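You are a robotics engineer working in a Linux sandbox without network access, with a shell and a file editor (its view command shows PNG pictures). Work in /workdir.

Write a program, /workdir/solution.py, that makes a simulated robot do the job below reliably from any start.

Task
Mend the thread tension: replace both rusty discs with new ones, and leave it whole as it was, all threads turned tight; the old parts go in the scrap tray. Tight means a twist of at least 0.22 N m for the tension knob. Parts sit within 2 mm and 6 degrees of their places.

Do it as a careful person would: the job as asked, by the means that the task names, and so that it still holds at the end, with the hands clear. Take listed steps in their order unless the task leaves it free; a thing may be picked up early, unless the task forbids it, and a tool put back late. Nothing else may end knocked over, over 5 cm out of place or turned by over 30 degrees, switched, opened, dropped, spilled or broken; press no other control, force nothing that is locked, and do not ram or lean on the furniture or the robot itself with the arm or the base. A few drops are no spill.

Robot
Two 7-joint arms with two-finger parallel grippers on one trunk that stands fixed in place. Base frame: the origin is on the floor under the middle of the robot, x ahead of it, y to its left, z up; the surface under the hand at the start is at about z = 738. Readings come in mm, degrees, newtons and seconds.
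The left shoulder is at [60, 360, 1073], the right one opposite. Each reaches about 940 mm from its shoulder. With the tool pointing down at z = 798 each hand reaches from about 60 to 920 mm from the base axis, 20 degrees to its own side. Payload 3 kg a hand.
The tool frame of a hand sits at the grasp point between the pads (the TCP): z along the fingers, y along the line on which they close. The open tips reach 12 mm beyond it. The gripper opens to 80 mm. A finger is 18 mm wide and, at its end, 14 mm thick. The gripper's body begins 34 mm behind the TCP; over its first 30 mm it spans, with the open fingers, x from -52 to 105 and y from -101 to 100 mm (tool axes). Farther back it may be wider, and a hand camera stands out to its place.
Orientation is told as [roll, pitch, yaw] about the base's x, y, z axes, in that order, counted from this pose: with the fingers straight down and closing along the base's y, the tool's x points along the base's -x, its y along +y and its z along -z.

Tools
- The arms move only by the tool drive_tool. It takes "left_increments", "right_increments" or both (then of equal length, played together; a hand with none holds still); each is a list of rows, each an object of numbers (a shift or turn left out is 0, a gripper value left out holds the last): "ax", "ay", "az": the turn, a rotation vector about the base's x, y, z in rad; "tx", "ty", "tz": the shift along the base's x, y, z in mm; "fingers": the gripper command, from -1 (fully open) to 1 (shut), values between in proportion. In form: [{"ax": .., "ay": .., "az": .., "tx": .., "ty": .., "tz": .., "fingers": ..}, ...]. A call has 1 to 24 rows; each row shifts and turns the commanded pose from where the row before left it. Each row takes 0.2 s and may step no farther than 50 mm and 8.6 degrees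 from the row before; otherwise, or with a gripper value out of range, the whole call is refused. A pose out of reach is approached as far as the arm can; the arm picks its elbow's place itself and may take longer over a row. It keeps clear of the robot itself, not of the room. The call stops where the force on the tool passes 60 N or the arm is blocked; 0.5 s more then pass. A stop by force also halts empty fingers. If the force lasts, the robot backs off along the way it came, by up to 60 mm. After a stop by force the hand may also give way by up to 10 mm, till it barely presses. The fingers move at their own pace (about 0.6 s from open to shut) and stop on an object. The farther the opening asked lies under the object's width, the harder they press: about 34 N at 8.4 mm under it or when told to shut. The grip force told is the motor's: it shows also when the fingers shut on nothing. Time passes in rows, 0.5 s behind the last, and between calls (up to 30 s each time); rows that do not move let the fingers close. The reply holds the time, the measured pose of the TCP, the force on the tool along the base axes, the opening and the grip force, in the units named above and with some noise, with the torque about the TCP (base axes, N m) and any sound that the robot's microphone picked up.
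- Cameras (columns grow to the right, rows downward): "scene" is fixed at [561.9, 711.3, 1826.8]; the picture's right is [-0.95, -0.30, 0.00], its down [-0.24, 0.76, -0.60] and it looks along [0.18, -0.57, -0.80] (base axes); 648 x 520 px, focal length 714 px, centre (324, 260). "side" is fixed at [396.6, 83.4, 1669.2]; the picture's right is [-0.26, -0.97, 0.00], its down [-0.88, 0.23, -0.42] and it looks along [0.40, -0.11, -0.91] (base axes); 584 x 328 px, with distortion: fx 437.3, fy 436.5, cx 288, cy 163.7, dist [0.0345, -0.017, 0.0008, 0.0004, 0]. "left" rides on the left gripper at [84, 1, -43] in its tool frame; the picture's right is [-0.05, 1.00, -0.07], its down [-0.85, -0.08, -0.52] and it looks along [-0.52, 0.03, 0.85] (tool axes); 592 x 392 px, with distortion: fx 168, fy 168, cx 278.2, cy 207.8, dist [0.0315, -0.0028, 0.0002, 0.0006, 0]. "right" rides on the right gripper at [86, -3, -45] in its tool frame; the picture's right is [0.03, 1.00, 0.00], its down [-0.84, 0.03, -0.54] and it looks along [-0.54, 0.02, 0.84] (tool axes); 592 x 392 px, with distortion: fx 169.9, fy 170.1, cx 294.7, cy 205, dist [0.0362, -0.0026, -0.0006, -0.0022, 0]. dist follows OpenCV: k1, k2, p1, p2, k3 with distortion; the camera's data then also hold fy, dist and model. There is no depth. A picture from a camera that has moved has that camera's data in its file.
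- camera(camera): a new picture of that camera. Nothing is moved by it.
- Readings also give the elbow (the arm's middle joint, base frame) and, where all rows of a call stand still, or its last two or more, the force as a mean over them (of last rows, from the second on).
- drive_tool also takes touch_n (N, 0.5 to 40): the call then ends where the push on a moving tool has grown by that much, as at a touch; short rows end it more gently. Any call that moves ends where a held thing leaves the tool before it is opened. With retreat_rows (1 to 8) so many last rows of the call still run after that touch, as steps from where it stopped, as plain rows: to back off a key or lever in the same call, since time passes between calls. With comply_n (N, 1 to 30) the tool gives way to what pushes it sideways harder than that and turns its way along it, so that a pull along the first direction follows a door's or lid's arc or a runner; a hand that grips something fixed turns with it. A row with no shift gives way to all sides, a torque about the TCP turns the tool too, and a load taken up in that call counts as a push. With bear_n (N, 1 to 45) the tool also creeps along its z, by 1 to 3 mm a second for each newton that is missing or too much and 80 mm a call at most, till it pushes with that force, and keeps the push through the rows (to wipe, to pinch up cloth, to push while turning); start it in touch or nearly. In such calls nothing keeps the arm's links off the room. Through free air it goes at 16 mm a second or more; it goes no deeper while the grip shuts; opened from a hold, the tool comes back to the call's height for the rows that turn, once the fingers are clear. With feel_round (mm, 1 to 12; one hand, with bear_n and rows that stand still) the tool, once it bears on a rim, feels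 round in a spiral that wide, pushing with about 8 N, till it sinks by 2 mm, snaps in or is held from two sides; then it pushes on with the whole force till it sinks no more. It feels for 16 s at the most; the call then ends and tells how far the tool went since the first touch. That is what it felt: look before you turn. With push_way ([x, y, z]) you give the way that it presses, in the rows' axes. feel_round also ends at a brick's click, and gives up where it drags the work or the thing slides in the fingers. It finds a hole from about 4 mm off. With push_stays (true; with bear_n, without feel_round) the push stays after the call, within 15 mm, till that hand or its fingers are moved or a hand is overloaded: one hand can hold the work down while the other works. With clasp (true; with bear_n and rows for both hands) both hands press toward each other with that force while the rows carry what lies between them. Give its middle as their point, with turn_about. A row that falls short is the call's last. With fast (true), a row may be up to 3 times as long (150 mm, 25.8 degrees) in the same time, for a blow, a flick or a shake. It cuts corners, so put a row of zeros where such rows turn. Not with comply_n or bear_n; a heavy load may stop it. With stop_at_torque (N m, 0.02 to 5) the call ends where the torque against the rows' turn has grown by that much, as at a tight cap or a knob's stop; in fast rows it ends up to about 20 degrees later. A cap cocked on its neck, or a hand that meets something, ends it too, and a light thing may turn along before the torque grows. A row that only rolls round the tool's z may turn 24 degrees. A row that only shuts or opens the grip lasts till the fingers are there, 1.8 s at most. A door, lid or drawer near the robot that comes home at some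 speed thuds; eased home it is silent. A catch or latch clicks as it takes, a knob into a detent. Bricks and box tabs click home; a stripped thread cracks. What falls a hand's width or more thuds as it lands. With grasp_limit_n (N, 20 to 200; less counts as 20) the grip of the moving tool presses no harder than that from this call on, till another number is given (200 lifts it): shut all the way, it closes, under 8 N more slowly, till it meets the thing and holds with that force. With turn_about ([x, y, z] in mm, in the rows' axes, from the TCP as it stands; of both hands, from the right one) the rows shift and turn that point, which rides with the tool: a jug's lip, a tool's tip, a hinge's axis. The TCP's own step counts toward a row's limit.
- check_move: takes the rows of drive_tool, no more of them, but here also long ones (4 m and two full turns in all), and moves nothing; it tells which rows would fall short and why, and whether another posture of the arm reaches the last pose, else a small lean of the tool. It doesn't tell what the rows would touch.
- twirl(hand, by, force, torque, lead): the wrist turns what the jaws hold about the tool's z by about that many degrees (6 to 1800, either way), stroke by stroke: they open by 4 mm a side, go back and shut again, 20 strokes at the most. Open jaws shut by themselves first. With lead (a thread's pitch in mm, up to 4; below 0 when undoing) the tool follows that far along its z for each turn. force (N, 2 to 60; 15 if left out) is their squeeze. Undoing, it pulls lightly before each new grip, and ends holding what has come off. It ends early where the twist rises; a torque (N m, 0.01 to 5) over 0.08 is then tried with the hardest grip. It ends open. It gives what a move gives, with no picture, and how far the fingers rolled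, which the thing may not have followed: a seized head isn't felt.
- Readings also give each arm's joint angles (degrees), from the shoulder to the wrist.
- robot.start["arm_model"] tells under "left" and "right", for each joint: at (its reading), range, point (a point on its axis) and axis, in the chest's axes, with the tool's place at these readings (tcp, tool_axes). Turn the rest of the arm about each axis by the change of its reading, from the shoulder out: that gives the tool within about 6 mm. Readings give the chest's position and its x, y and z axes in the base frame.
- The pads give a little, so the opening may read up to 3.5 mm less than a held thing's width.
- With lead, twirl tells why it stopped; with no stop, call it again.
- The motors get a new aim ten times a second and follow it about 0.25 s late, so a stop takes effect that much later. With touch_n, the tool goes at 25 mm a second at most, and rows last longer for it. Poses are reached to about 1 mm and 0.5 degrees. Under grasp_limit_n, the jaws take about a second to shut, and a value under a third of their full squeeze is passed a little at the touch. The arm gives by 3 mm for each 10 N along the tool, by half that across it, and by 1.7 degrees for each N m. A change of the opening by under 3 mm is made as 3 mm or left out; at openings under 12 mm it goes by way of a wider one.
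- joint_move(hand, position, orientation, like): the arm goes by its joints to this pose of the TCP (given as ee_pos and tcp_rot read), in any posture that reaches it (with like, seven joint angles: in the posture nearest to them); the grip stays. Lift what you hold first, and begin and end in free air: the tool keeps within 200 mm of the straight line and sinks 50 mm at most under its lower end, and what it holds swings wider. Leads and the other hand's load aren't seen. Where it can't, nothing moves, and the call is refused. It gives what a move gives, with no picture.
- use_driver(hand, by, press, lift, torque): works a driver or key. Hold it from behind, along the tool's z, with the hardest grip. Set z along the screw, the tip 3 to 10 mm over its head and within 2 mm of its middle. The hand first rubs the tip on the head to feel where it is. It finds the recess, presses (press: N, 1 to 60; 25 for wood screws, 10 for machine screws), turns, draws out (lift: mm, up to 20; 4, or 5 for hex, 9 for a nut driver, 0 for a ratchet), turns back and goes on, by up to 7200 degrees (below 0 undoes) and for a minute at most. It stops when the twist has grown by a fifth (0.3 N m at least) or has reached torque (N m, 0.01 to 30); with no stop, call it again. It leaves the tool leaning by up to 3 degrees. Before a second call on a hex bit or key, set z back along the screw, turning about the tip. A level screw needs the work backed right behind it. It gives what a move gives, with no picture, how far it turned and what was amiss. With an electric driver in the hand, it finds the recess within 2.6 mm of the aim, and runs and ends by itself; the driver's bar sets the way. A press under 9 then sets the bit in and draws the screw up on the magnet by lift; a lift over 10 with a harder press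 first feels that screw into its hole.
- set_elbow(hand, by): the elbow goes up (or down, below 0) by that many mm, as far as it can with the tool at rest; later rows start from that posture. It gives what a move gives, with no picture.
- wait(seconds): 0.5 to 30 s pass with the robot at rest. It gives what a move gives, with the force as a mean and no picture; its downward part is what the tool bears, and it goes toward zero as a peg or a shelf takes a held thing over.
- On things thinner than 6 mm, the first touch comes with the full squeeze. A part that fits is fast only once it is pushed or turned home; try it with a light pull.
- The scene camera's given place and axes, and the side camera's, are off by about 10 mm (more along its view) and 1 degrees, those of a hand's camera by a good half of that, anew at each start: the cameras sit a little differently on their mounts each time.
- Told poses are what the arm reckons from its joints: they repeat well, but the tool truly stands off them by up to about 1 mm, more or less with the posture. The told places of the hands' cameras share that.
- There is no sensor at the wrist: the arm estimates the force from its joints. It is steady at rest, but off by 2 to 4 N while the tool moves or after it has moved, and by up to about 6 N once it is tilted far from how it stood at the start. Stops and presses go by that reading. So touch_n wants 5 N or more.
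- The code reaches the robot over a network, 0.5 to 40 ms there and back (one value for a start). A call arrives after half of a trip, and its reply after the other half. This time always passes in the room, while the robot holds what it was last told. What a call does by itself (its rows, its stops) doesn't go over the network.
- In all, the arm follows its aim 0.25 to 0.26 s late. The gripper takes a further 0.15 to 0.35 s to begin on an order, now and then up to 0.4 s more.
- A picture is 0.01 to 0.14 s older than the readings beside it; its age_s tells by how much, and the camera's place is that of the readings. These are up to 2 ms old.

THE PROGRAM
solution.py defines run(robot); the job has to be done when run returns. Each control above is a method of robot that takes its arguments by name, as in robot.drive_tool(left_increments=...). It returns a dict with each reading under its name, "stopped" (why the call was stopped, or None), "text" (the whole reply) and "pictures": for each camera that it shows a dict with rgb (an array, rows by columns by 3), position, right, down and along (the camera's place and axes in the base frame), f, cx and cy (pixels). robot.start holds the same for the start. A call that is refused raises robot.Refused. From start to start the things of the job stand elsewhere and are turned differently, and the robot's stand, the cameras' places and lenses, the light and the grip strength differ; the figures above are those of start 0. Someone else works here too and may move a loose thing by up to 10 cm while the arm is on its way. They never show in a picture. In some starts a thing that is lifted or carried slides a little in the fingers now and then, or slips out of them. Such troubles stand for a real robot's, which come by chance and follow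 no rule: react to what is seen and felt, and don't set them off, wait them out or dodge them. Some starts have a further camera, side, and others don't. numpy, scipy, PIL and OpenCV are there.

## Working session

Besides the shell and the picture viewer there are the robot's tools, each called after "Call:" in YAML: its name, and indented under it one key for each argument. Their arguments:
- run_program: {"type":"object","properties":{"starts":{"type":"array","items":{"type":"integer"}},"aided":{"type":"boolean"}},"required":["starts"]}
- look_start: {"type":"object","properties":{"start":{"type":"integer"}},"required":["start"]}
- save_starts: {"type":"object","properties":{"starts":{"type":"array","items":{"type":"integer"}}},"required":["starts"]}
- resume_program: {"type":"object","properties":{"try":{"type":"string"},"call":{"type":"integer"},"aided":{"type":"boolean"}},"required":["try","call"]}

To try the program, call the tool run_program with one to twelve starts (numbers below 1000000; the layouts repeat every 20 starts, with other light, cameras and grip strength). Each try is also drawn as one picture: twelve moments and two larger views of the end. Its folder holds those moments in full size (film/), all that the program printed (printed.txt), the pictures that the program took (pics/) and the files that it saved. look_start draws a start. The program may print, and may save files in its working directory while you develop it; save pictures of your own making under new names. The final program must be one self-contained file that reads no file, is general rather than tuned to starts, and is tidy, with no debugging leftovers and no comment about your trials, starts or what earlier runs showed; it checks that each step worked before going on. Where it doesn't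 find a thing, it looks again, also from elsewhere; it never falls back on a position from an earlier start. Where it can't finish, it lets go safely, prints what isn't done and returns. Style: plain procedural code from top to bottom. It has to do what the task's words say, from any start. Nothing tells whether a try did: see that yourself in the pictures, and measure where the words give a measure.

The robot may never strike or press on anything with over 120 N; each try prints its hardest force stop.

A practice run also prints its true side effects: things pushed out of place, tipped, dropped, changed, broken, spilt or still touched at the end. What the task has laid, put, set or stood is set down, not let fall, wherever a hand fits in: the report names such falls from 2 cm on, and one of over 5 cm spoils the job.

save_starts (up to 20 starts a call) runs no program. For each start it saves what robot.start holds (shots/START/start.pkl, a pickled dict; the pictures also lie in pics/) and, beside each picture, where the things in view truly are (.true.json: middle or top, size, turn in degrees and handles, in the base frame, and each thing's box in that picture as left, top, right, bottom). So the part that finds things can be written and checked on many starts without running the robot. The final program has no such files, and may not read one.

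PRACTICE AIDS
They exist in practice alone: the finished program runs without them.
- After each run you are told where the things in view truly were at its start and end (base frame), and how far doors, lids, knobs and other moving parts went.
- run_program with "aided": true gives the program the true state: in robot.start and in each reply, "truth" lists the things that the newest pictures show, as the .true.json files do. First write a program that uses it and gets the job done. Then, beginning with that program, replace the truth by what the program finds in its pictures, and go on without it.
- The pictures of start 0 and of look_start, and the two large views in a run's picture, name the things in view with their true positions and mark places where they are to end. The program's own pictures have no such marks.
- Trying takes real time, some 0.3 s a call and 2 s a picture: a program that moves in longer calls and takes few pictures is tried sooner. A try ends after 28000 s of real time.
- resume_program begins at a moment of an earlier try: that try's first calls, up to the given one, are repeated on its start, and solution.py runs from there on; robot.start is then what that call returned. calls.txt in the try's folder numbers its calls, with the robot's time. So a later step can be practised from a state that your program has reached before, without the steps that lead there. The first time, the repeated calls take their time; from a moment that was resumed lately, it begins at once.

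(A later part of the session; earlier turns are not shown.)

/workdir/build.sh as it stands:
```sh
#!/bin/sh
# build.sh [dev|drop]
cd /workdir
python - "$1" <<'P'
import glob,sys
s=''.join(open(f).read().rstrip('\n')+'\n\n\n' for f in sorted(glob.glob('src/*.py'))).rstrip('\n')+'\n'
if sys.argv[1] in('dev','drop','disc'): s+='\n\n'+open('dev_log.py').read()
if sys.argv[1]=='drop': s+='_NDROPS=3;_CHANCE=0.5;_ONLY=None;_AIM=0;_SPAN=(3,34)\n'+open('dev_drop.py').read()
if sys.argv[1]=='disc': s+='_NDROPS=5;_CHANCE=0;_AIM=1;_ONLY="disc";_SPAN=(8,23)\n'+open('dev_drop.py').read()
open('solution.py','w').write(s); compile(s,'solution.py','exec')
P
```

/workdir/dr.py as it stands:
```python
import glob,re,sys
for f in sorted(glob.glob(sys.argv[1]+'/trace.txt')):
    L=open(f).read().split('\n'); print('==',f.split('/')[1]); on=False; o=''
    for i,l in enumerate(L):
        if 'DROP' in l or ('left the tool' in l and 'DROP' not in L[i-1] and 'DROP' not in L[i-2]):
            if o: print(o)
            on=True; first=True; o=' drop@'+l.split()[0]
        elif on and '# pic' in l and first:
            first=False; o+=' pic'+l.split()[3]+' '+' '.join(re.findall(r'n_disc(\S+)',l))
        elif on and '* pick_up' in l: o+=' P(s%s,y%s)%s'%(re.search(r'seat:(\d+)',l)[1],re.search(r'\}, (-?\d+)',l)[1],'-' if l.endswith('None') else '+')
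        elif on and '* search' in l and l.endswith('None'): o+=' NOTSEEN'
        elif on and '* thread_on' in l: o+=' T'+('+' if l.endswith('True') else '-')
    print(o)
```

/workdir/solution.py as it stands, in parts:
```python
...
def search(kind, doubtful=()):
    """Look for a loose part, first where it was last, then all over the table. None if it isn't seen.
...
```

```bash
cd /workdir && python dr.py 'runs/050*'; grep -n -i -B14 -A6 "force" runs/050_start240/trace.txt | cut -c1-220 | head -80
```

```text
== 050_start236
 drop@407.4 pic24 [756,3,805] [440,23,746]180 P(s0,y0)+
 drop@465.0
 drop@465.0 pic29  P(s0,y0)+
 drop@517.5
 drop@517.5 pic34 [756,4,805] [592,29,746] P(s0,y50)+
 drop@570.2 pic39 [756,3,805] [779,42,792]
 drop@640.6 P(s47,y-90)- pic47 [756,3,805] [777,40,792] P(s47,y-90)+
 drop@671.8 pic49 [756,3,805] [624,-217,746]180 P(s0,y10)+ T+
== 050_start237
 drop@365.1 pic26 [674,-162,761] [676,-74,789] P(s21,y0)+
 drop@400.5 pic28 [660,-215,750] [676,-74,789] P(s10,y10)+
 drop@442.7 pic30 [663,-59,793]12 [676,-74,789] P(s49,y80)- P(s49,y90)- P(s49,y50)- P(s49,y90)- NOTSEEN
== 050_start240
 drop@426.3 pic24 [770,14,796] [752,-26,784] P(s44,y60)+
 drop@516.4 pic32 [771,14,796] [766,-26,784] P(s44,y80)+
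 drop@609.2 pic40 [770,14,796] [791,-276,747]30 P(s0,y-90)- P(s0,y80)+
 drop@686.3 pic44 [771,14,796] [786,-311,740]180 P(s0,y-40)- P(s0,y0)+
 drop@764.0 pic48 [771,14,796] [778,-77,740]180 P(s0,y70)+ T+
5-8.4   l travel<survey 5 [330.6 120.  289.6] e [ 0.6  0.  -0.4] [0.0, 0.0, 0.1] F [0.9, 0.5, 0.5] Tz -0.08 g 80.1
6-8.4 # pic 1 left survey n_disc[782,-177,759] n_disc[790,-243,759] ng_cup[770,15,806] spring[770,15,818] n_knob[770,15,841] y_disc[770,15,796] y_disc[770,15,800]
7-9.2   l park<travel<survey 1 [330.7 119.9 289.6] e [ 0.7 -0.1  0. ] [0.0, 0.0, 0.1] F [0.8, 0.6, 0.7] Tz -0.08 g 80.1
8-11.7   l park<travel<survey 9 [420.2 449.8 300. ] e [ 0.2 -0.2  0. ] [-0.1, 0.1, 0.1] F [1.7, -0.4, -2.5] Tz -0.05 g 80.1
9-14.0   r travel<survey 9 [ 329.4 -120.5  290.1] e [-0.6 -0.5  0.1] [-0.2, 0.0, -0.1] F [-1.1, 0.7, -1.2] Tz 0.01 g 80.1
10-14.0 # pic 2 right survey n_disc[782,-177,759] n_disc[790,-243,759] ng_cup[770,15,806] spring[770,15,818] n_knob[770,15,841] y_disc[770,15,800]
11-16.6   r travel<survey 6 [ 538.8 -100.   290.6] e [-1.2  0.   0.6] [0.0, 0.0, 0.0] F [-0.9, -0.4, 3.0] Tz -0.07 g 80.1
12-18.1   r settle<travel<survey 1 [539.8 -99.6 289.9] e [-0.2  0.4 -0.1] [0.0, 0.0, 0.0] F [-0.4, -0.5, 2.0] Tz -0.06 g 80.1
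13-18.1 # pic 3 right survey n_disc[782,-177,759] n_disc[790,-243,759] ng_cup[770,15,806] spring[770,15,818] n_knob[770,15,841] y_disc[770,15,796] y_disc[770,15,800] _board[786,-210,751]
14-18.1 * free_spot ((420, 150), 110) -> [485. 140.]
15-18.9   r park<travel<calibrate 1 [539.8 -99.6 289.8] e [-0.2  0.4 -0.1] [0.0, 0.0, 0.0] F [-0.4, -0.5, 1.9] Tz -0.06 g 80.1
16-21.4   r park<travel<calibrate 10 [ 419.8 -450.5  299.4] e [-0.2 -0.5 -0.6] [0.2, -0.1, 0.0] F [-0.7, 0.5, -0.1] Tz -0.02 g 80.1
17-24.3   l travel<calibrate 12 [484.6 139.6 157.2] e [-0.4 -0.4  0.5] [0.1, 0.1, 0.2] F [0.2, 0.6, 1.6] Tz 0.0 g 24.0
18-25.6   l calibrate 3 [484.9 140.5  45.3] e [-0.1  0.5  0.3] [0.1, 0.1, 0.2] F [-0.1, -0.1, -1.0] Tz 0.11 g 24.0
19:29.9   l touch_down<calibrate 24 [485.2 140.   12.2] e [ 0.2  0.  32.2] [0.1, 0.1, 0.2] F [1.5, -0.2, -0.5] Tz 0.08 g 24.0 STOP stopped in row 19 (left hand): the force on the tool changed by as muc
20-30.6   l touch_down<calibrate 1 [485.1 140.   18.9] e [-0.1  0.  -0.3] [0.1, 0.0, 0.2] F [2.4, -0.3, -0.8] Tz 0.02 g 24.0
21:32.4   l touch_down<calibrate 20 [484.9 140.1  12.1] e [-0.3  0.1 32.1] [0.1, 0.1, 0.2] F [1.8, -0.2, -0.2] Tz 0.02 g 24.0 STOP stopped in row 6 (left hand): the force on the tool changed by as much
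22-33.1   l calibrate 1 [484.9 140.1  24.2] e [0.  0.  0.2] [0.1, 0.0, 0.2] F [0.6, -2.0, -1.0] Tz -0.14 g 24.0
23-34.2   l set_fingers<calibrate 3 [484.9 140.1  24. ] e [0. 0. 0.] [0.1, 0.1, 0.2] F [0.8, -2.1, -0.8] Tz -0.15 g 24.0
24-34.2 # pic 4 left pad_rays<calibrate n_disc[782,-177,759] n_disc[790,-243,759] ng_cup[770,15,806] spring[770,15,818] n_knob[770,15,841] y_disc[770,15,796] y_disc[770,15,800] p_tray[761,198,750]
25-36.0   l set_fingers<calibrate 3 [484.9 140.1  24. ] e [0. 0. 0.] [0.1, 0.0, 0.2] F [0.7, -2.2, -0.9] Tz -0.15 g 75.6
26-36.0 # pic 5 left pad_rays<calibrate n_disc[782,-177,759] n_disc[790,-243,759] ng_cup[770,15,806] spring[770,15,818] n_knob[770,15,841] y_disc[770,15,796] y_disc[770,15,800] p_tray[761,198,750]
27-36.0 * calibrate (left) -> None
28-36.0 * free_spot ((420, -150), 110) -> [ 420. -150.]
29-37.8   l park<travel<calibrate 5 [484.9 140.  199.6] e [ 0.  -0.1 -0.4] [0.1, 0.0, 0.2] F [1.0, -0.8, 1.3] Tz -0.08 g 75.6
30-40.1   l park<travel<calibrate 9 [420.3 449.9 299.7] e [ 0.3 -0.1 -0.3] [-0.1, 0.0, 0.1] F [0.3, -1.8, 0.2] Tz -0.11 g 75.6
31-43.1   r travel<calibrate 12 [ 419.8 -149.8  156.2] e [-0.2  0.2 -0.5] [0.2, 0.2, -0.2] F [-0.3, 0.7, 0.4] Tz 0.08 g 24.0
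32-44.2   r calibrate 3 [ 419.6 -150.4   45. ] e [-0.4 -0.4  0. ] [0.1, 0.2, -0.2] F [-1.2, 0.0, 0.9] Tz 0.09 g 24.0
33:48.4   r touch_down<calibrate 24 [ 420.1 -150.    12.4] e [ 0.1  0.  32.4] [0.1, 0.1, -0.2] F [-1.0, 0.6, 1.1] Tz 0.14 g 24.0 STOP stopped in row 18 (right hand): the force on the tool changed by as mu
34-49.1   r touch_down<calibrate 1 [ 420.5 -150.4   19.5] e [ 0.4 -0.4  0.1] [0.2, 0.1, -0.2] F [-0.9, 0.7, 0.7] Tz 0.04 g 24.0
35:50.8   r touch_down<calibrate 20 [ 420.1 -150.3   12.5] e [ 0.  -0.3 32.5] [0.1, 0.1, -0.2] F [-0.1, -0.6, 0.2] Tz 0.12 g 24.0 STOP stopped in row 6 (right hand): the force on the tool changed by as muc
36-51.5   r calibrate 1 [ 420.1 -150.4   24. ] e [ 0.  -0.1  0. ] [0.2, 0.1, -0.2] F [-1.2, 0.1, 1.0] Tz -0.09 g 24.0
37-52.7   r set_fingers<calibrate 3 [ 420.2 -150.4   24. ] e [ 0.1 -0.1  0. ] [0.2, 0.1, -0.2] F [-1.3, 0.1, 1.1] Tz -0.09 g 24.0
38-52.7 # pic 6 right pad_rays<calibrate n_disc[782,-177,759] n_disc[790,-243,759] ng_cup[770,15,806] spring[770,15,818] n_knob[770,15,841] y_disc[770,15,800] _board[786,-210,751]
39-54.8   r set_fingers<calibrate 3 [ 420.2 -150.4   24. ] e [ 0.1 -0.1  0. ] [0.2, 0.1, -0.2] F [-1.2, 0.0, 1.2] Tz -0.1 g 75.6
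40-54.8 # pic 7 right pad_rays<calibrate n_disc[782,-177,759] n_disc[790,-243,759] ng_cup[770,15,806] spring[770,15,818] n_knob[770,15,841] y_disc[770,15,800] _board[786,-210,751]
41-54.8 * calibrate (right) -> None
42-56.8   r park<travel<find_tension 5 [ 420.4 -150.6  200. ] e [ 0.3 -0.3  0. ] [0.2, 0.1, -0.2] F [-1.0, 0.4, 0.1] Tz 0.04 g 75.6
43-59.7   r park<travel<find_tension 8 [ 420.9 -450.1  299.4] e [ 0.9 -0.1 -0.6] [-0.1, -0.1, -0.1] F [-0.6, 2.0, -0.9] Tz 0.02 g 75.6
44-63.6   l travel<find_tension 17 [754.8  25.3 156.5] e [-0.4 -1.1 -0.2] [0.1, 0.1, 0.2] F [0.1, 0.4, 0.8] Tz 0.02 g 69.6
45-64.3   l settle<travel<find_tension 1 [754.8  25.3 156.8] e [-0.4 -1.1  0.1] [0.1, 0.0, 0.2] F [0.2, 0.5, 1.0] Tz 0.02 g 69.6
46-65.0   l settle<travel<find_tension 1 [754.6  26.4 156.9] e [-0.6  0.   0.2] [0.1, 0.0, 0.2] F [0.4, 0.9, 1.1] Tz 0.0 g 69.6
47-65.0 # pic 8 left find_tension n_disc[782,-177,759] n_disc[790,-243,759] ng_cup[770,15,806] spring[770,15,818] n_knob[770,15,841] y_disc[770,15,796] y_disc[770,15,800] p_tray[761,198,750] _board[786,-210,751]
48-65.0 * find_stack ({view}, [755.2  26.4], 45) -> [765.7  14.6]
49-67.1   l travel<probe<find_tension 7 [765.6  15.  156.5] e [-0.1  0.4 -0.2] [0.0, -30.0, -0.2] F [1.8, -0.7, 0.5] Tz -0.07 g 12.9
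50:71.1   l touch_down<probe<find_tension 24 [765.6  15.2 129.1] e [-0.1  0.6 65.4] [0.0, -30.0, -0.2] F [2.2, 0.1, -0.4] Tz 0.09 g 12.9 STOP stopped in row 18 (left hand): the force on the tool changed by as muc
51-71.9   l touch_down<probe<find_tension 1 [765.3  15.1 135.4] e [-0.3 -0.1 -0.7] [0.0, -30.0, -0.2] F [1.5, 0.9, -1.8] Tz -0.02 g 12.9
52:73.7   l touch_down<probe<find_tension 24 [765.3  15.1 128.9] e [-0.3 -0.1 65.2] [0.0, -30.0, -0.1] F [2.0, 0.7, -0.2] Tz 0.11 g 12.9 STOP stopped in row 7 (left hand): the force on the tool changed by as much
53-74.6   l probe<find_tension 2 [765.4  14.8 156.6] e [ 0.1 -0.3 -0.1] [0.0, -30.0, -0.2] F [0.8, -0.5, 0.1] Tz 0.07 g 12.9
54-74.6 * probe (left) -> 113.90
55-74.6 * find_stack ({view}, [755.2  26.4], 45) -> [768.6  14.3]
56-76.5   l travel<unscrew<take_off_knob 7 [768.4  14.5 149.1] e [-0.2  0.2  0.2] [-0.2, -0.3, -0.2] F [0.8, -0.8, -0.4] Tz 0.04 g 48.0
57-78.1   l unscrew<take_off_knob<take_apart 5 [768.6  14.  149.2] e [-0.  -0.3  0.3] [0.0, 0.2, -90.7] F [0.8, -0.8, -1.5] Tz -0.01 g 48.0
58-78.8   l settle<unscrew<take_off_knob 1 [769.2  14.4 148.9] e [0.6 0.1 0. ] [0.1, -0.2, -89.6] F [1.8, -0.3, -1.0] Tz -0.05 g 48.0
--
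120-186.1   l settle<unscrew<take_off_knob 1 [770.   14.8 111.1] e [0.  0.2 0.2] [0.0, -0.2, -89.7] F [2.1, -0.3, 0.9] Tz 0.09 g 40.8
121-187.7   l set_fingers<unscrew<take_off_knob 3 [770.   14.8 110.9] e [0.  0.2 0. ] [0.0, -0.2, -89.7] F [3.1, -0.4, 0.4] Tz 0.09 g 27.6
122-190.4   l unscrew<take_off_knob<take_apart 11 [770.   14.9 111.1] e [ 0.   0.3 -0.3] [0.0, 0.0, 90.2] F [1.9, -0.9, -0.9] Tz 0.0 g 27.6
123-192.1   l unscrew<take_off_knob<take_apart 6 [770.2  15.  116.1] e [ 0.2  0.4 -0.3] [0.0, 0.0, 90.1] F [2.6, -1.4, -1.3] Tz -0.01 g 27.6
124-192.1 * unscrew (left, 113.90) -> None
125-194.0   l lift_off<lift_off<take_off_knob 7 [770.2  15.  148.8] e [ 0.2  0.4 -0.1] [0.0, 0.0, 90.1] F [2.1, -1.9, 0.1] Tz 0.03 g 27.6
126-194.0 * lift_off (left, 148.90) -> True
127-195.1   l set_fingers<set_aside<take_off_knob 3 [770.2  15.  148.5] e [ 0.2  0.4 -0.4] [0.0, 0.0, 90.1] F [1.9, -2.0, 0.3] Tz 0.04 g 27.6
128-195.1 * free_spot ([590.   94.5], 60) -> [590.  95.]
129-198.0   l travel<carry<carry 12 [589.3  95.3 148.3] e [-0.7  0.3 -0.6] [-0.1, 0.0, 0.3] F [1.3, -1.2, 0.7] Tz -0.11 g 27.6
130-198.0 # pic 9 left set_aside<take_off_knob<take_apart n_disc[782,-177,759] n_disc[790,-243,759] ng_cup[770,15,806] spring[770,15,818] n_knob[590,95,883] y_disc[770,15,800] p_tray[761,198,750] _board[786,-210,751]
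131-198.0 * free_spot ([590.  95.], 55) -> [590.  95.]
132-198.9   l travel<carry<carry 1 [589.4  94.9 148.5] e [-0.6 -0.1 -0.4] [-0.1, 0.0, 0.4] F [1.3, -1.2, 0.5] Tz -0.11 g 27.6
133-200.4   l set_down<set_aside<take_off_knob 5 [590.   94.7  54.5] e [ 0.  -0.3 -0.5] [-0.1, 0.0, 0.4] F [0.4, 0.3, 1.0] Tz 0.04 g 27.6
134:205.6   l touch_down<set_down<set_aside 24 [590.7  94.6  13.8] e [ 0.7 -0.4 13.8] [-0.1, 0.0, 0.4] F [1.0, -0.6, -1.0] Tz 0.11 g 27.6 STOP stopped in row 24 (left hand): the force on the tool changed by as muc
135-206.3   l touch_down<set_down<set_aside 1 [589.5  95.4  20. ] e [-1.2  0.8 -0.8] [-0.1, 0.1, 0.4] F [0.1, -1.4, -0.3] Tz 0.09 g 27.6
136:208.3   l touch_down<set_down<set_aside 11 [590.3  94.5  14. ] e [-0.4 -0.1 14. ] [-0.1, 0.1, 0.4] F [0.7, -0.7, -0.3] Tz 0.05 g 27.6 STOP stopped in row 7 (left hand): the force on the tool changed by as much
137-209.6   l set_fingers<let_go<set_down 3 [590.3  94.5  14. ] e [0. 0. 0.] [-0.1, 0.0, 0.4] F [0.8, -0.7, -0.1] Tz 0.05 g 39.6
138-211.5   l let_go<set_down<set_aside 7 [589.7  95.1 148.5] e [-0.6  0.6 -0.4] [-0.1, 0.1, 0.4] F [1.8, 1.1, -0.1] Tz 0.0 g 39.6
139-211.5 * set_aside (left, knob) -> None
140-213.6   l travel<probe<take_apart 8 [768.9  14.7 148.9] e [-1.1  0.1  0. ] [0.1, -30.1, 0.2] F [1.8, 0.4, 1.6] Tz 0.03 g 12.6
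141-214.3   l settle<travel<probe 1 [769.8  15.1 148.9] e [-0.2  0.5  0. ] [0.1, -30.1, 0.2] F [1.4, 0.9, 1.2] Tz 0.01 g 12.6
142:219.8   l touch_down<probe<take_apart 24 [770.1  14.3 106.6] e [ 0.1 -0.2 46.2] [0.1, -30.0, 0.2] F [3.5, -0.9, 1.3] Tz 0.02 g 12.6 STOP stopped in row 24 (left hand): the force on the tool changed by as muc
143-220.5   l touch_down<probe<take_apart 1 [769.7  14.7 113.3] e [-0.4  0.4 -0.3] [0.1, -30.1, 0.2] F [3.4, -1.2, 0.0] Tz -0.04 g 12.6
144:222.4   l touch_down<probe<take_apart 24 [770.   14.5 106.7] e [-0.1  0.2 46.3] [0.1, -30.1, 0.2] F [2.7, -1.6, -0.4] Tz 0.11 g 12.6 STOP stopped in row 7 (left hand): the force on the tool changed by as much
```

```bash
cd /workdir && grep -n "STOP" runs/050_start240/trace.txt | grep -v "changed by as" | cut -c1-330
```

```text
466:656.5   r set_fingers<pick_up<pick_up 3 [ 795.2 -274.8   24.3] e [1.2 0.1 0.5] [0.0, -16.8, -89.7] F [-2.1, -0.3, 0.6] Tz 0.13 g 0.0 STOP stopped in row 1 (right hand): the force on the tool passed its limit 
```

```bash
cd /workdir && ./build.sh && python - <<'P'
import ast,re
s=open('solution.py').read()
t=ast.parse(s)
print('lines',len(s.split('\n')),'max len',max(map(len,s.split('\n'))))
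defs=[n.name for n in t.body if isinstance(n,ast.FunctionDef)]
consts=[tt.id for n in t.body if isinstance(n,ast.Assign) for tt in n.targets if isinstance(tt,ast.Name)]
imps=[(a.asname or a.name) for n in t.body if isinstance(n,(ast.Import,ast.ImportFrom)) for a in n.names]
used=[n.id for n in ast.walk(t) if isinstance(n,ast.Name) and isinstance(n.ctx,ast.Load)]
print('unused',[d for d in defs+consts+imps if d not in used])
for f in t.body:
    if isinstance(f,ast.FunctionDef):
        st={n.id for n in ast.walk(f) if isinstance(n,ast.Name) and isinstance(n.ctx,ast.Store)}|{a.arg for a in f.args.args}
        ld={n.id for n in ast.walk(f) if isinstance(n,ast.Name) and isinstance(n.ctx,ast.Load)}
        u=st-ld-{'_'}
        if u: print(f.name,u)
print([l for l in s.split('\n') if re.search(r'truth|open\(|pickle|DROP|print\(',l)])
P
sed -n 345,680p solution.py
```

```text
lines 1044 max len 120
unused ['run']
run {'bot'}
['    print("The %s camera does not show the pads; going on with its told place." % hand)', '        print("Stopped:", trouble)', '        print("Not done: the rusty discs are not off the stud.")', '        print("Not done: the rusty discs are not both in the scrap tray.")', '        print("Not done: the tension is not whole and tight with two new discs.")']
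        points = Rotation.from_euler("yz", [tilt, heading], degrees=True).apply(points)
        points[:, 2] -= points[:, 2].min()
    return points + (0, 0, seat)


def fit_body(view, outline, points, half=None):
    """xy at which the body shows that outline, and how badly it fits there. Only one half may be trusted."""
    camera, level = view["place"], points[:, 2].mean()
    seen = to_plane(view, outline, level)
    xy = seen.mean(0)
    normals = circle(36)
    if half == "end" or (half and distance(xy, camera) > 0.35 * camera[2]):
        way = {"near": camera[:2] - xy, "far": xy - camera[:2], "end": np.linalg.svd(seen - xy)[2][0]}[half]
        normals = normals[normals @ way / np.linalg.norm(way) > -0.25]
    terms = np.c_[normals, np.ones(len(normals))]
    weights = np.ones(len(normals))
    for _ in range(8):
        shown = camera[:2] + (points[:, :2] + xy - camera[:2]) * (level - camera[2]) / (points[:, 2:] - camera[2])
        excess = (seen @ normals.T).max(0) - (shown @ normals.T).max(0)
        change = np.linalg.lstsq(terms * weights[:, None], excess * weights, rcond=None)[0]
        errors = terms @ change - excess
        weights = 1 / np.hypot(1, errors / 0.4)
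        xy = xy + change[:2]
    return xy, float(np.mean(abs(errors)) + abs(change[2]) / 2)


def hole_depth(view, xy, height):
    """How much darker than its surroundings the darkest spot near that point is."""
    (u, v), (ring_u, ring_v) = (to_pixels(view, p, height)[0].T for p in (grid(xy, 2, 1), xy + 8 * circle(24)))
    return np.percentile(view["light"][ring_v, ring_u], 25) - view["light"][v, u].min()


def find_stack(view, near, within):
    """xy of the stud, from the rusty discs on it; None if they aren't seen."""
    for outline in outlines(view, "brown", 3):
        xy, misfit = fit_body(view, outline, body([(15, POST_TOP + 1), (15, DISCS_TOP - 1)]), "near")
        if distance(xy, near) < within and misfit < 2.5:
            job.setdefault("middle hue", patch_colour(view, outline)[1])  # between brass and rust
            return xy
    return None


def inside(name, xy):
    """How deep the point lies in the footprint of the base, the tray or the board; below 0 outside."""
    return cv2.pointPolygonTest(job[name], (float(xy[0]), float(xy[1])), True)


def on_table(view, xy):
    """Whether a thing seen at xy has table round it, rather than floor, board or leaflet."""
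    around = [p for p in xy + 35 * circle(36) if all(inside(name, p) < -12 for name in FIXTURES)]
    if len(around) < 4 or xy[0] > max(job[name][:, 0].max() for name in FIXTURES) + 20:
        return False
    return inside("board", xy) < 0 and share(view, "bare", around) > 0.5


def from_pegs(xy):
    """How far the point is from the nearer of the board's two pegs."""
    board = job["board"]
    length = max(board[1] - board[0], board[2] - board[1], key=np.linalg.norm)
    return min(distance(xy, board.mean(0) + along * length) for along in (-0.26, 0.26))


def seat_of(view, outline, kind):
    """Height of what the part with that outline rests on: a peg, the board, the tension's plate or the table."""
    peg, board, plate = (height * job["scale"] for height in (PEG_SEAT, BOARD_TOP, PLATE_TOP))
    if kind != "disc":
        return plate if inside("base", to_plane(view, outline, plate).mean(0)) > 5 else 0
    if from_pegs(to_plane(view, outline, peg).mean(0)) < 10:
        return peg
    return board if inside("board", to_plane(view, outline, board).mean(0)) > -3 else 0


def fit_tipped(view, outline, rims, seat, tilts):
    """The best fit of a part that has tipped over by one of the tilts."""
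    fits = []
    for tilt in tilts:
        for heading in range(-180, 180, 10):
            xy, misfit = fit_body(view, outline, body(rims, seat, tilt, heading))
            fits.append({"xy": xy, "seat": seat, "misfit": misfit, "upright": False, "heading": heading})
    return min(fits, key=lambda part: part["misfit"])


def judge(view, outline, kind):
    """Where and how a part of that kind would lie to show that outline, and how badly it fits."""
    _, _, rims, half = LOOKS[kind]
    seat = seat_of(view, outline, kind)
    xy, misfit = fit_body(view, outline, body(rims, seat), half)
    hole = hole_depth(view, xy, seat + TALL[kind] * job["scale"])
    part = tipped = {"xy": xy, "seat": seat, "misfit": misfit, "upright": True, "heading": None}
    if kind in ("cup", "rusty"):
        redder = patch_colour(view, outline)[1] - job["middle hue"]
        part["misfit"] += 20 * max(0, redder if kind == "cup" else -redder)
    elif kind == "disc":
        part["misfit"] += 0 if seat else 5 * max(0, 0.35 - hole)
        if misfit > 1.6 and inside("board", xy) > -20:  # it may lean on the board or on a peg
            tipped = fit_tipped(view, outline, rims, min(seat, BOARD_TOP * job["scale"]), (25, 40, 55, 70))
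            tipped["misfit"] += 1.25
    elif kind == "knob" and hole > 0.8:
        part["upright"] = False
    else:
        tipped = fit_tipped(view, outline, rims, seat, [90])
        tipped["misfit"] *= 0.65  # a lying part fits its model less well
    return tipped if tipped["misfit"] < part["misfit"] else part


def find_on_plate(view):
    """A new disc on the tension's plate. Being of its colour, it is told by its hole and rim, seen from above."""
    scale = job["scale"]
    places = grid(stud["left"], 75, 1)
    pixels, in_sight = to_pixels(view, places, (PLATE_TOP + 3) * scale)
    light = view["light"][pixels[:, 1], pixels[:, 0]].reshape(151, 151)
    rings = (np.rint(radius * scale * circle(24)).astype(int) for radius in (1, 10, 13, 15, 17))
    hole, face, *rim = (np.array([np.roll(light, shift, (0, 1)).ravel() for shift in ring]) for ring in rings)
    score = np.minimum(face.mean(0) - hole.mean(0), 4 * np.median(np.ptp(rim, axis=0), axis=0)) - 3 * face.std(0)
    beside_post = abs(np.linalg.norm(places - stud["left"], axis=1) / scale - 36) < 16
    steep = np.linalg.norm(places - view["place"][:2], axis=1) < 0.65 * view["place"][2]
    score *= in_sight & beside_post & steep & (face.mean(0) > -0.6)
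    part = {"xy": places[score.argmax()], "seat": PLATE_TOP * scale, "misfit": 2, "upright": True, "heading": None}
    return [part] if score.max() > 0.15 else []


def find_parts(view, kind):
    """All loose parts of that kind in the picture, except rusty discs that are in the tray."""
    rival = {"disc": "knob", "cup": "rusty", "rusty": "cup"}.get(kind, kind)
    parts = find_on_plate(view) if kind == "disc" else []
    for outline in outlines(view, *LOOKS[kind][:2]):
        spread = to_plane(view, outline, 10)
        if distance(spread.mean(0), view["place"]) > 1.5 * view["place"][2] or np.ptp(spread, axis=0).max() > 80:
            continue
        part = judge(view, outline, kind)
        xy = part["xy"]
        if kind == "spring" and share(view, "dark", grid(xy, 6, 2), 12) < 0.2:
            continue
        if part["seat"] > 0:
            likely = kind in ("rusty", "disc") and distance(xy, stud["left"]) > 18
        elif inside("tray", xy) > 8:
            likely = kind not in ("rusty", "cup")
        else:
            likely = (on_table(view, xy)
                      and (kind in ("cup", "spring") or share(view, "dark", xy + 9 * circle(12), TALL[kind]) < 0.6)
                      and part["misfit"] < judge(view, outline, rival)["misfit"] + 1)
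        if likely and part["misfit"] < 3:
            parts.append(part)
    return parts


# ---------------------------------------------------------------- getting to know the table

def survey():
    """Look the table over from high above until the tension, the tray and the peg board have all been seen."""
    places = ((520, 60), (330, 120), (330, -120), (540, -100), (460, -280), (460, 280), (620, 220), (620, -220))
    for count, xy in enumerate(places):
        travel(nearest_hand(xy), xy, height=290)
        look(nearest_hand(xy))
        if count >= 3 and all(name in job for name in FIXTURES):
            return
    raise RuntimeError("the tension, the scrap tray or the peg board was not found")


def free_spot(near, room):
    """The place closest to near with that much bare table all round, on this side of the tension."""
    cells, size = job["cells"], int(np.sqrt(len(job["cells"])))
    clearance = CELL * cv2.distanceTransform(job["bare"].reshape(size, size), cv2.DIST_L2, 5).ravel()
    shortfall = np.maximum(room - clearance, 0) + np.maximum(cells[:, 0] - job["base"].mean(0)[0] + 150, 0)
    return cells[np.argmin(np.linalg.norm(cells - near, axis=1) + 100 * shortfall)]


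def pad_rays(hand):
    """For both fingers: the corner where the dark pad meets the light finger at the tip, and the camera's ray to it.

    Both are in tool axes. A corner that isn't seen is left out.
    """
    view = look(hand)
    ys, zs = np.meshgrid(np.arange(-25, 25, 0.2), np.arange(-35, 35, 0.2))
    sightings = []
    for side in (-1, 1):
        corner = np.array([PAD[0], side * (gap(hand) / 2 + PAD[1]), PAD[2]])
        rays = corner + np.dstack([0 * ys, side * ys, zs]) - eye[hand]
        pixels = project(view, rays.reshape(-1, 3) @ orientation(hand).T).reshape(*ys.shape, 2)
        light = cv2.remap(view["light"], pixels.astype(np.float32), None, cv2.INTER_LINEAR, None, cv2.BORDER_REPLICATE)
        tip_edge = np.roll(cv2.blur(np.gradient(light, axis=0), (21, 7)), 18, axis=1)
        outer_edge = np.roll(cv2.blur(np.gradient(light, axis=1), (7, 15)), 14, axis=0)
        sharpness = np.sqrt(np.maximum(tip_edge, 0) * np.maximum(outer_edge, 0))
        sharpness[:20] = sharpness[:, :20] = 0
        if sharpness.max() > 0.035:
            sharpness[zs < zs[sharpness > 0.035].max() - 3] = 0
            ray = rays.reshape(-1, 3)[sharpness.argmax()]
            sightings.append((corner, ray / np.linalg.norm(ray)))
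    return sightings


def calibrate(hand):
    """Feel the height of the table, and work out where the camera sits from how it sees the pads."""
    for y in (150, 40, 260):
        travel(hand, free_spot((420, y * SIDE[hand]), 110), opening=24)
        move(hand, height=45)
        if not touch_down(hand, -20) or abs(position(hand)[2] - TIP - TABLE) > 17:
            continue
        table[hand] = position(hand)[2] - TIP
        move(hand, height=24)
        sightings = []
        for opening in (24, 76):
            set_fingers(hand, opening)
            sightings += pad_rays(hand)
        if len(sightings) < 2:
            continue
        across = np.vstack([np.eye(3) - np.outer(ray, ray) for _, ray in sightings])
        offsets = np.hstack([corner - (corner @ ray) * ray for corner, ray in sightings])
        place = np.linalg.lstsq(across, offsets, rcond=None)[0]
        if np.abs(across @ place - offsets).max() < 1.5:
            eye[hand] = place
            return
    if table[hand] == TABLE:
        raise RuntimeError("the %s hand did not feel the table" % hand)
    print("The %s camera does not show the pads; going on with its told place." % hand)


def nearest_hand(xy):
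    return "left" if xy[1] > 0 else "right"


def probe(hand):
    """Height of the topmost part on the stud, felt with the finger tips on either side of the stud."""
    travel(hand, stud[hand], lean=30, opening=13)
    touch_down(hand, (POST_TOP - 8) * job["scale"] + TIP)
    top = height_of(hand) - 15
    move(hand, height=clear_height(), step=20)
    return top


def find_tension():
    """Find the stud and the size of the tension. Returns the hand that is to work on it."""
    middle = job["base"].mean(0)
    hand = nearest_hand(middle)
    for shift in ((0, 0), (-30, 40), (-30, -40)):
        travel(hand, middle + shift, opening=70)
        view = look(hand)
        xy = find_stack(view, middle, 45)
        if xy is not None:
            stud[hand] = xy
            job["scale"] = probe(hand) / KNOB_TOP
            xy = find_stack(view, middle, 45)
        if xy is not None:
            stud.update(left=xy, right=xy)
            return hand
    raise RuntimeError("the rusty discs were not seen")


# ---------------------------------------------------------------- handling loose parts

def holding(hand, kind):
    """Whether the fingers stand as far apart as that part is wide."""
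    return abs(gap(hand) + 1.3 - 2 * RADIUS[kind] * job["scale"]) < 3


def carry(hand, kind, xy, yaw=0, lean=None):
    """Bring the held part over xy. False if it slipped out on the way."""
    width = gap(hand)
    arrived = travel(hand, xy, yaw, lean, step=20)
    job["last place"][kind] = position(hand)[:2]
    return arrived and abs(gap(hand) - width) < 3


def let_go(hand):
    set_fingers(hand, min(max(gap(hand), 20) + 12, 46))
    move(hand, height=clear_height(), step=20)


def lift_off(hand, height):
    """Draw the gripped part straight up. False, with the hand open and clear, if it stayed behind."""
    if gap(hand) > 12 and move(hand, height=height, step=5, touch_n=20) and gap(hand) > 12:
        return True
    let_go(hand)
    return False


def set_down(hand):
    """Lower the held part until it stands, and leave it there."""
    move(hand, height=55, step=20)
    touch_down(hand, 0)
    let_go(hand)


def set_aside(hand, kind, yaw=0, lean=None):
    """Put whatever is in the fingers on bare table before the tension."""
    for _ in range(3):
        if set_fingers(hand, 0) < 12:
            return
        if kind == "cup" and holding(hand, "spring"):
            kind = "spring"
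        spot = free_spot(stud[hand] + (-180, {"knob": 80, "spring": -80}.get(kind, 0)), 60)
        if carry(hand, kind, spot):
            look(hand)
            if carry(hand, kind, free_spot(spot, 55), yaw, lean):
                set_down(hand)
                return


def tip_over(hand, kind):
    """Set the held part down tilted so far that it tips onto its next side."""
    set_aside(hand, kind, 70 * SIDE[hand], -50)


def search(kind, doubtful=()):
    """Look for a loose part, first where it was last, then all over the table. None if it isn't seen.

    What is seen at the doubtful places counts only if there is nothing else.
    """
    last = job["last place"].get(kind, stud["left"] - (60, 0))
    x, y = stud["left"]
    seen = []
    for xy, height in ((last - (30, 0), 0), ((x - 120, y), 240), ((x - 30, y + 170), 180), ((400, 200), 240),
                       ((x - 30, y - 170), 180), ((400, -200), 240), ((x, y), 0)):
        hand = min(HANDS, key=lambda h: (least_lean(h, xy, TIP), distance(position(h), xy)))
        travel(hand, xy, height=height, opening=60)
        parts = sorted(find_parts(look(hand), kind), key=lambda part: part["misfit"] + distance(part["xy"], last) / 200)
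        for part in parts:
            if all(distance(part["xy"], place) > 20 for place in doubtful):
                return part
        seen += parts
    return min(seen, key=lambda part: part["misfit"], default=None)


def look_closely(hand, kind, part, lean):
    """A near picture of the part, and the part as seen in it, or None. What can topple is seen from above."""
    xy = part["xy"] + (eye[hand][0] - 28 if kind in ("knob", "spring") else 0, 0)
    travel(hand, xy, lean=max(lean, least_lean(hand, xy, 100)), opening=2 * RADIUS[kind] * job["scale"] + 14)
    lowest = 105 if distance(xy, stud[hand]) < 140 or kind in ("knob", "spring") else 70
    if distance(xy, stud[hand]) < 80:
        lowest = clear_height() - 15
    move(hand, height=max(part["seat"] + 70 + 2 * aim[hand]["lean"], lowest), still=1)
    view = look(hand)
    parts = [seen for seen in find_parts(view, kind) if distance(seen["xy"], part["xy"]) < 30]
    return view, min(parts, key=lambda seen: distance(seen["xy"], part["xy"]), default=None)
```

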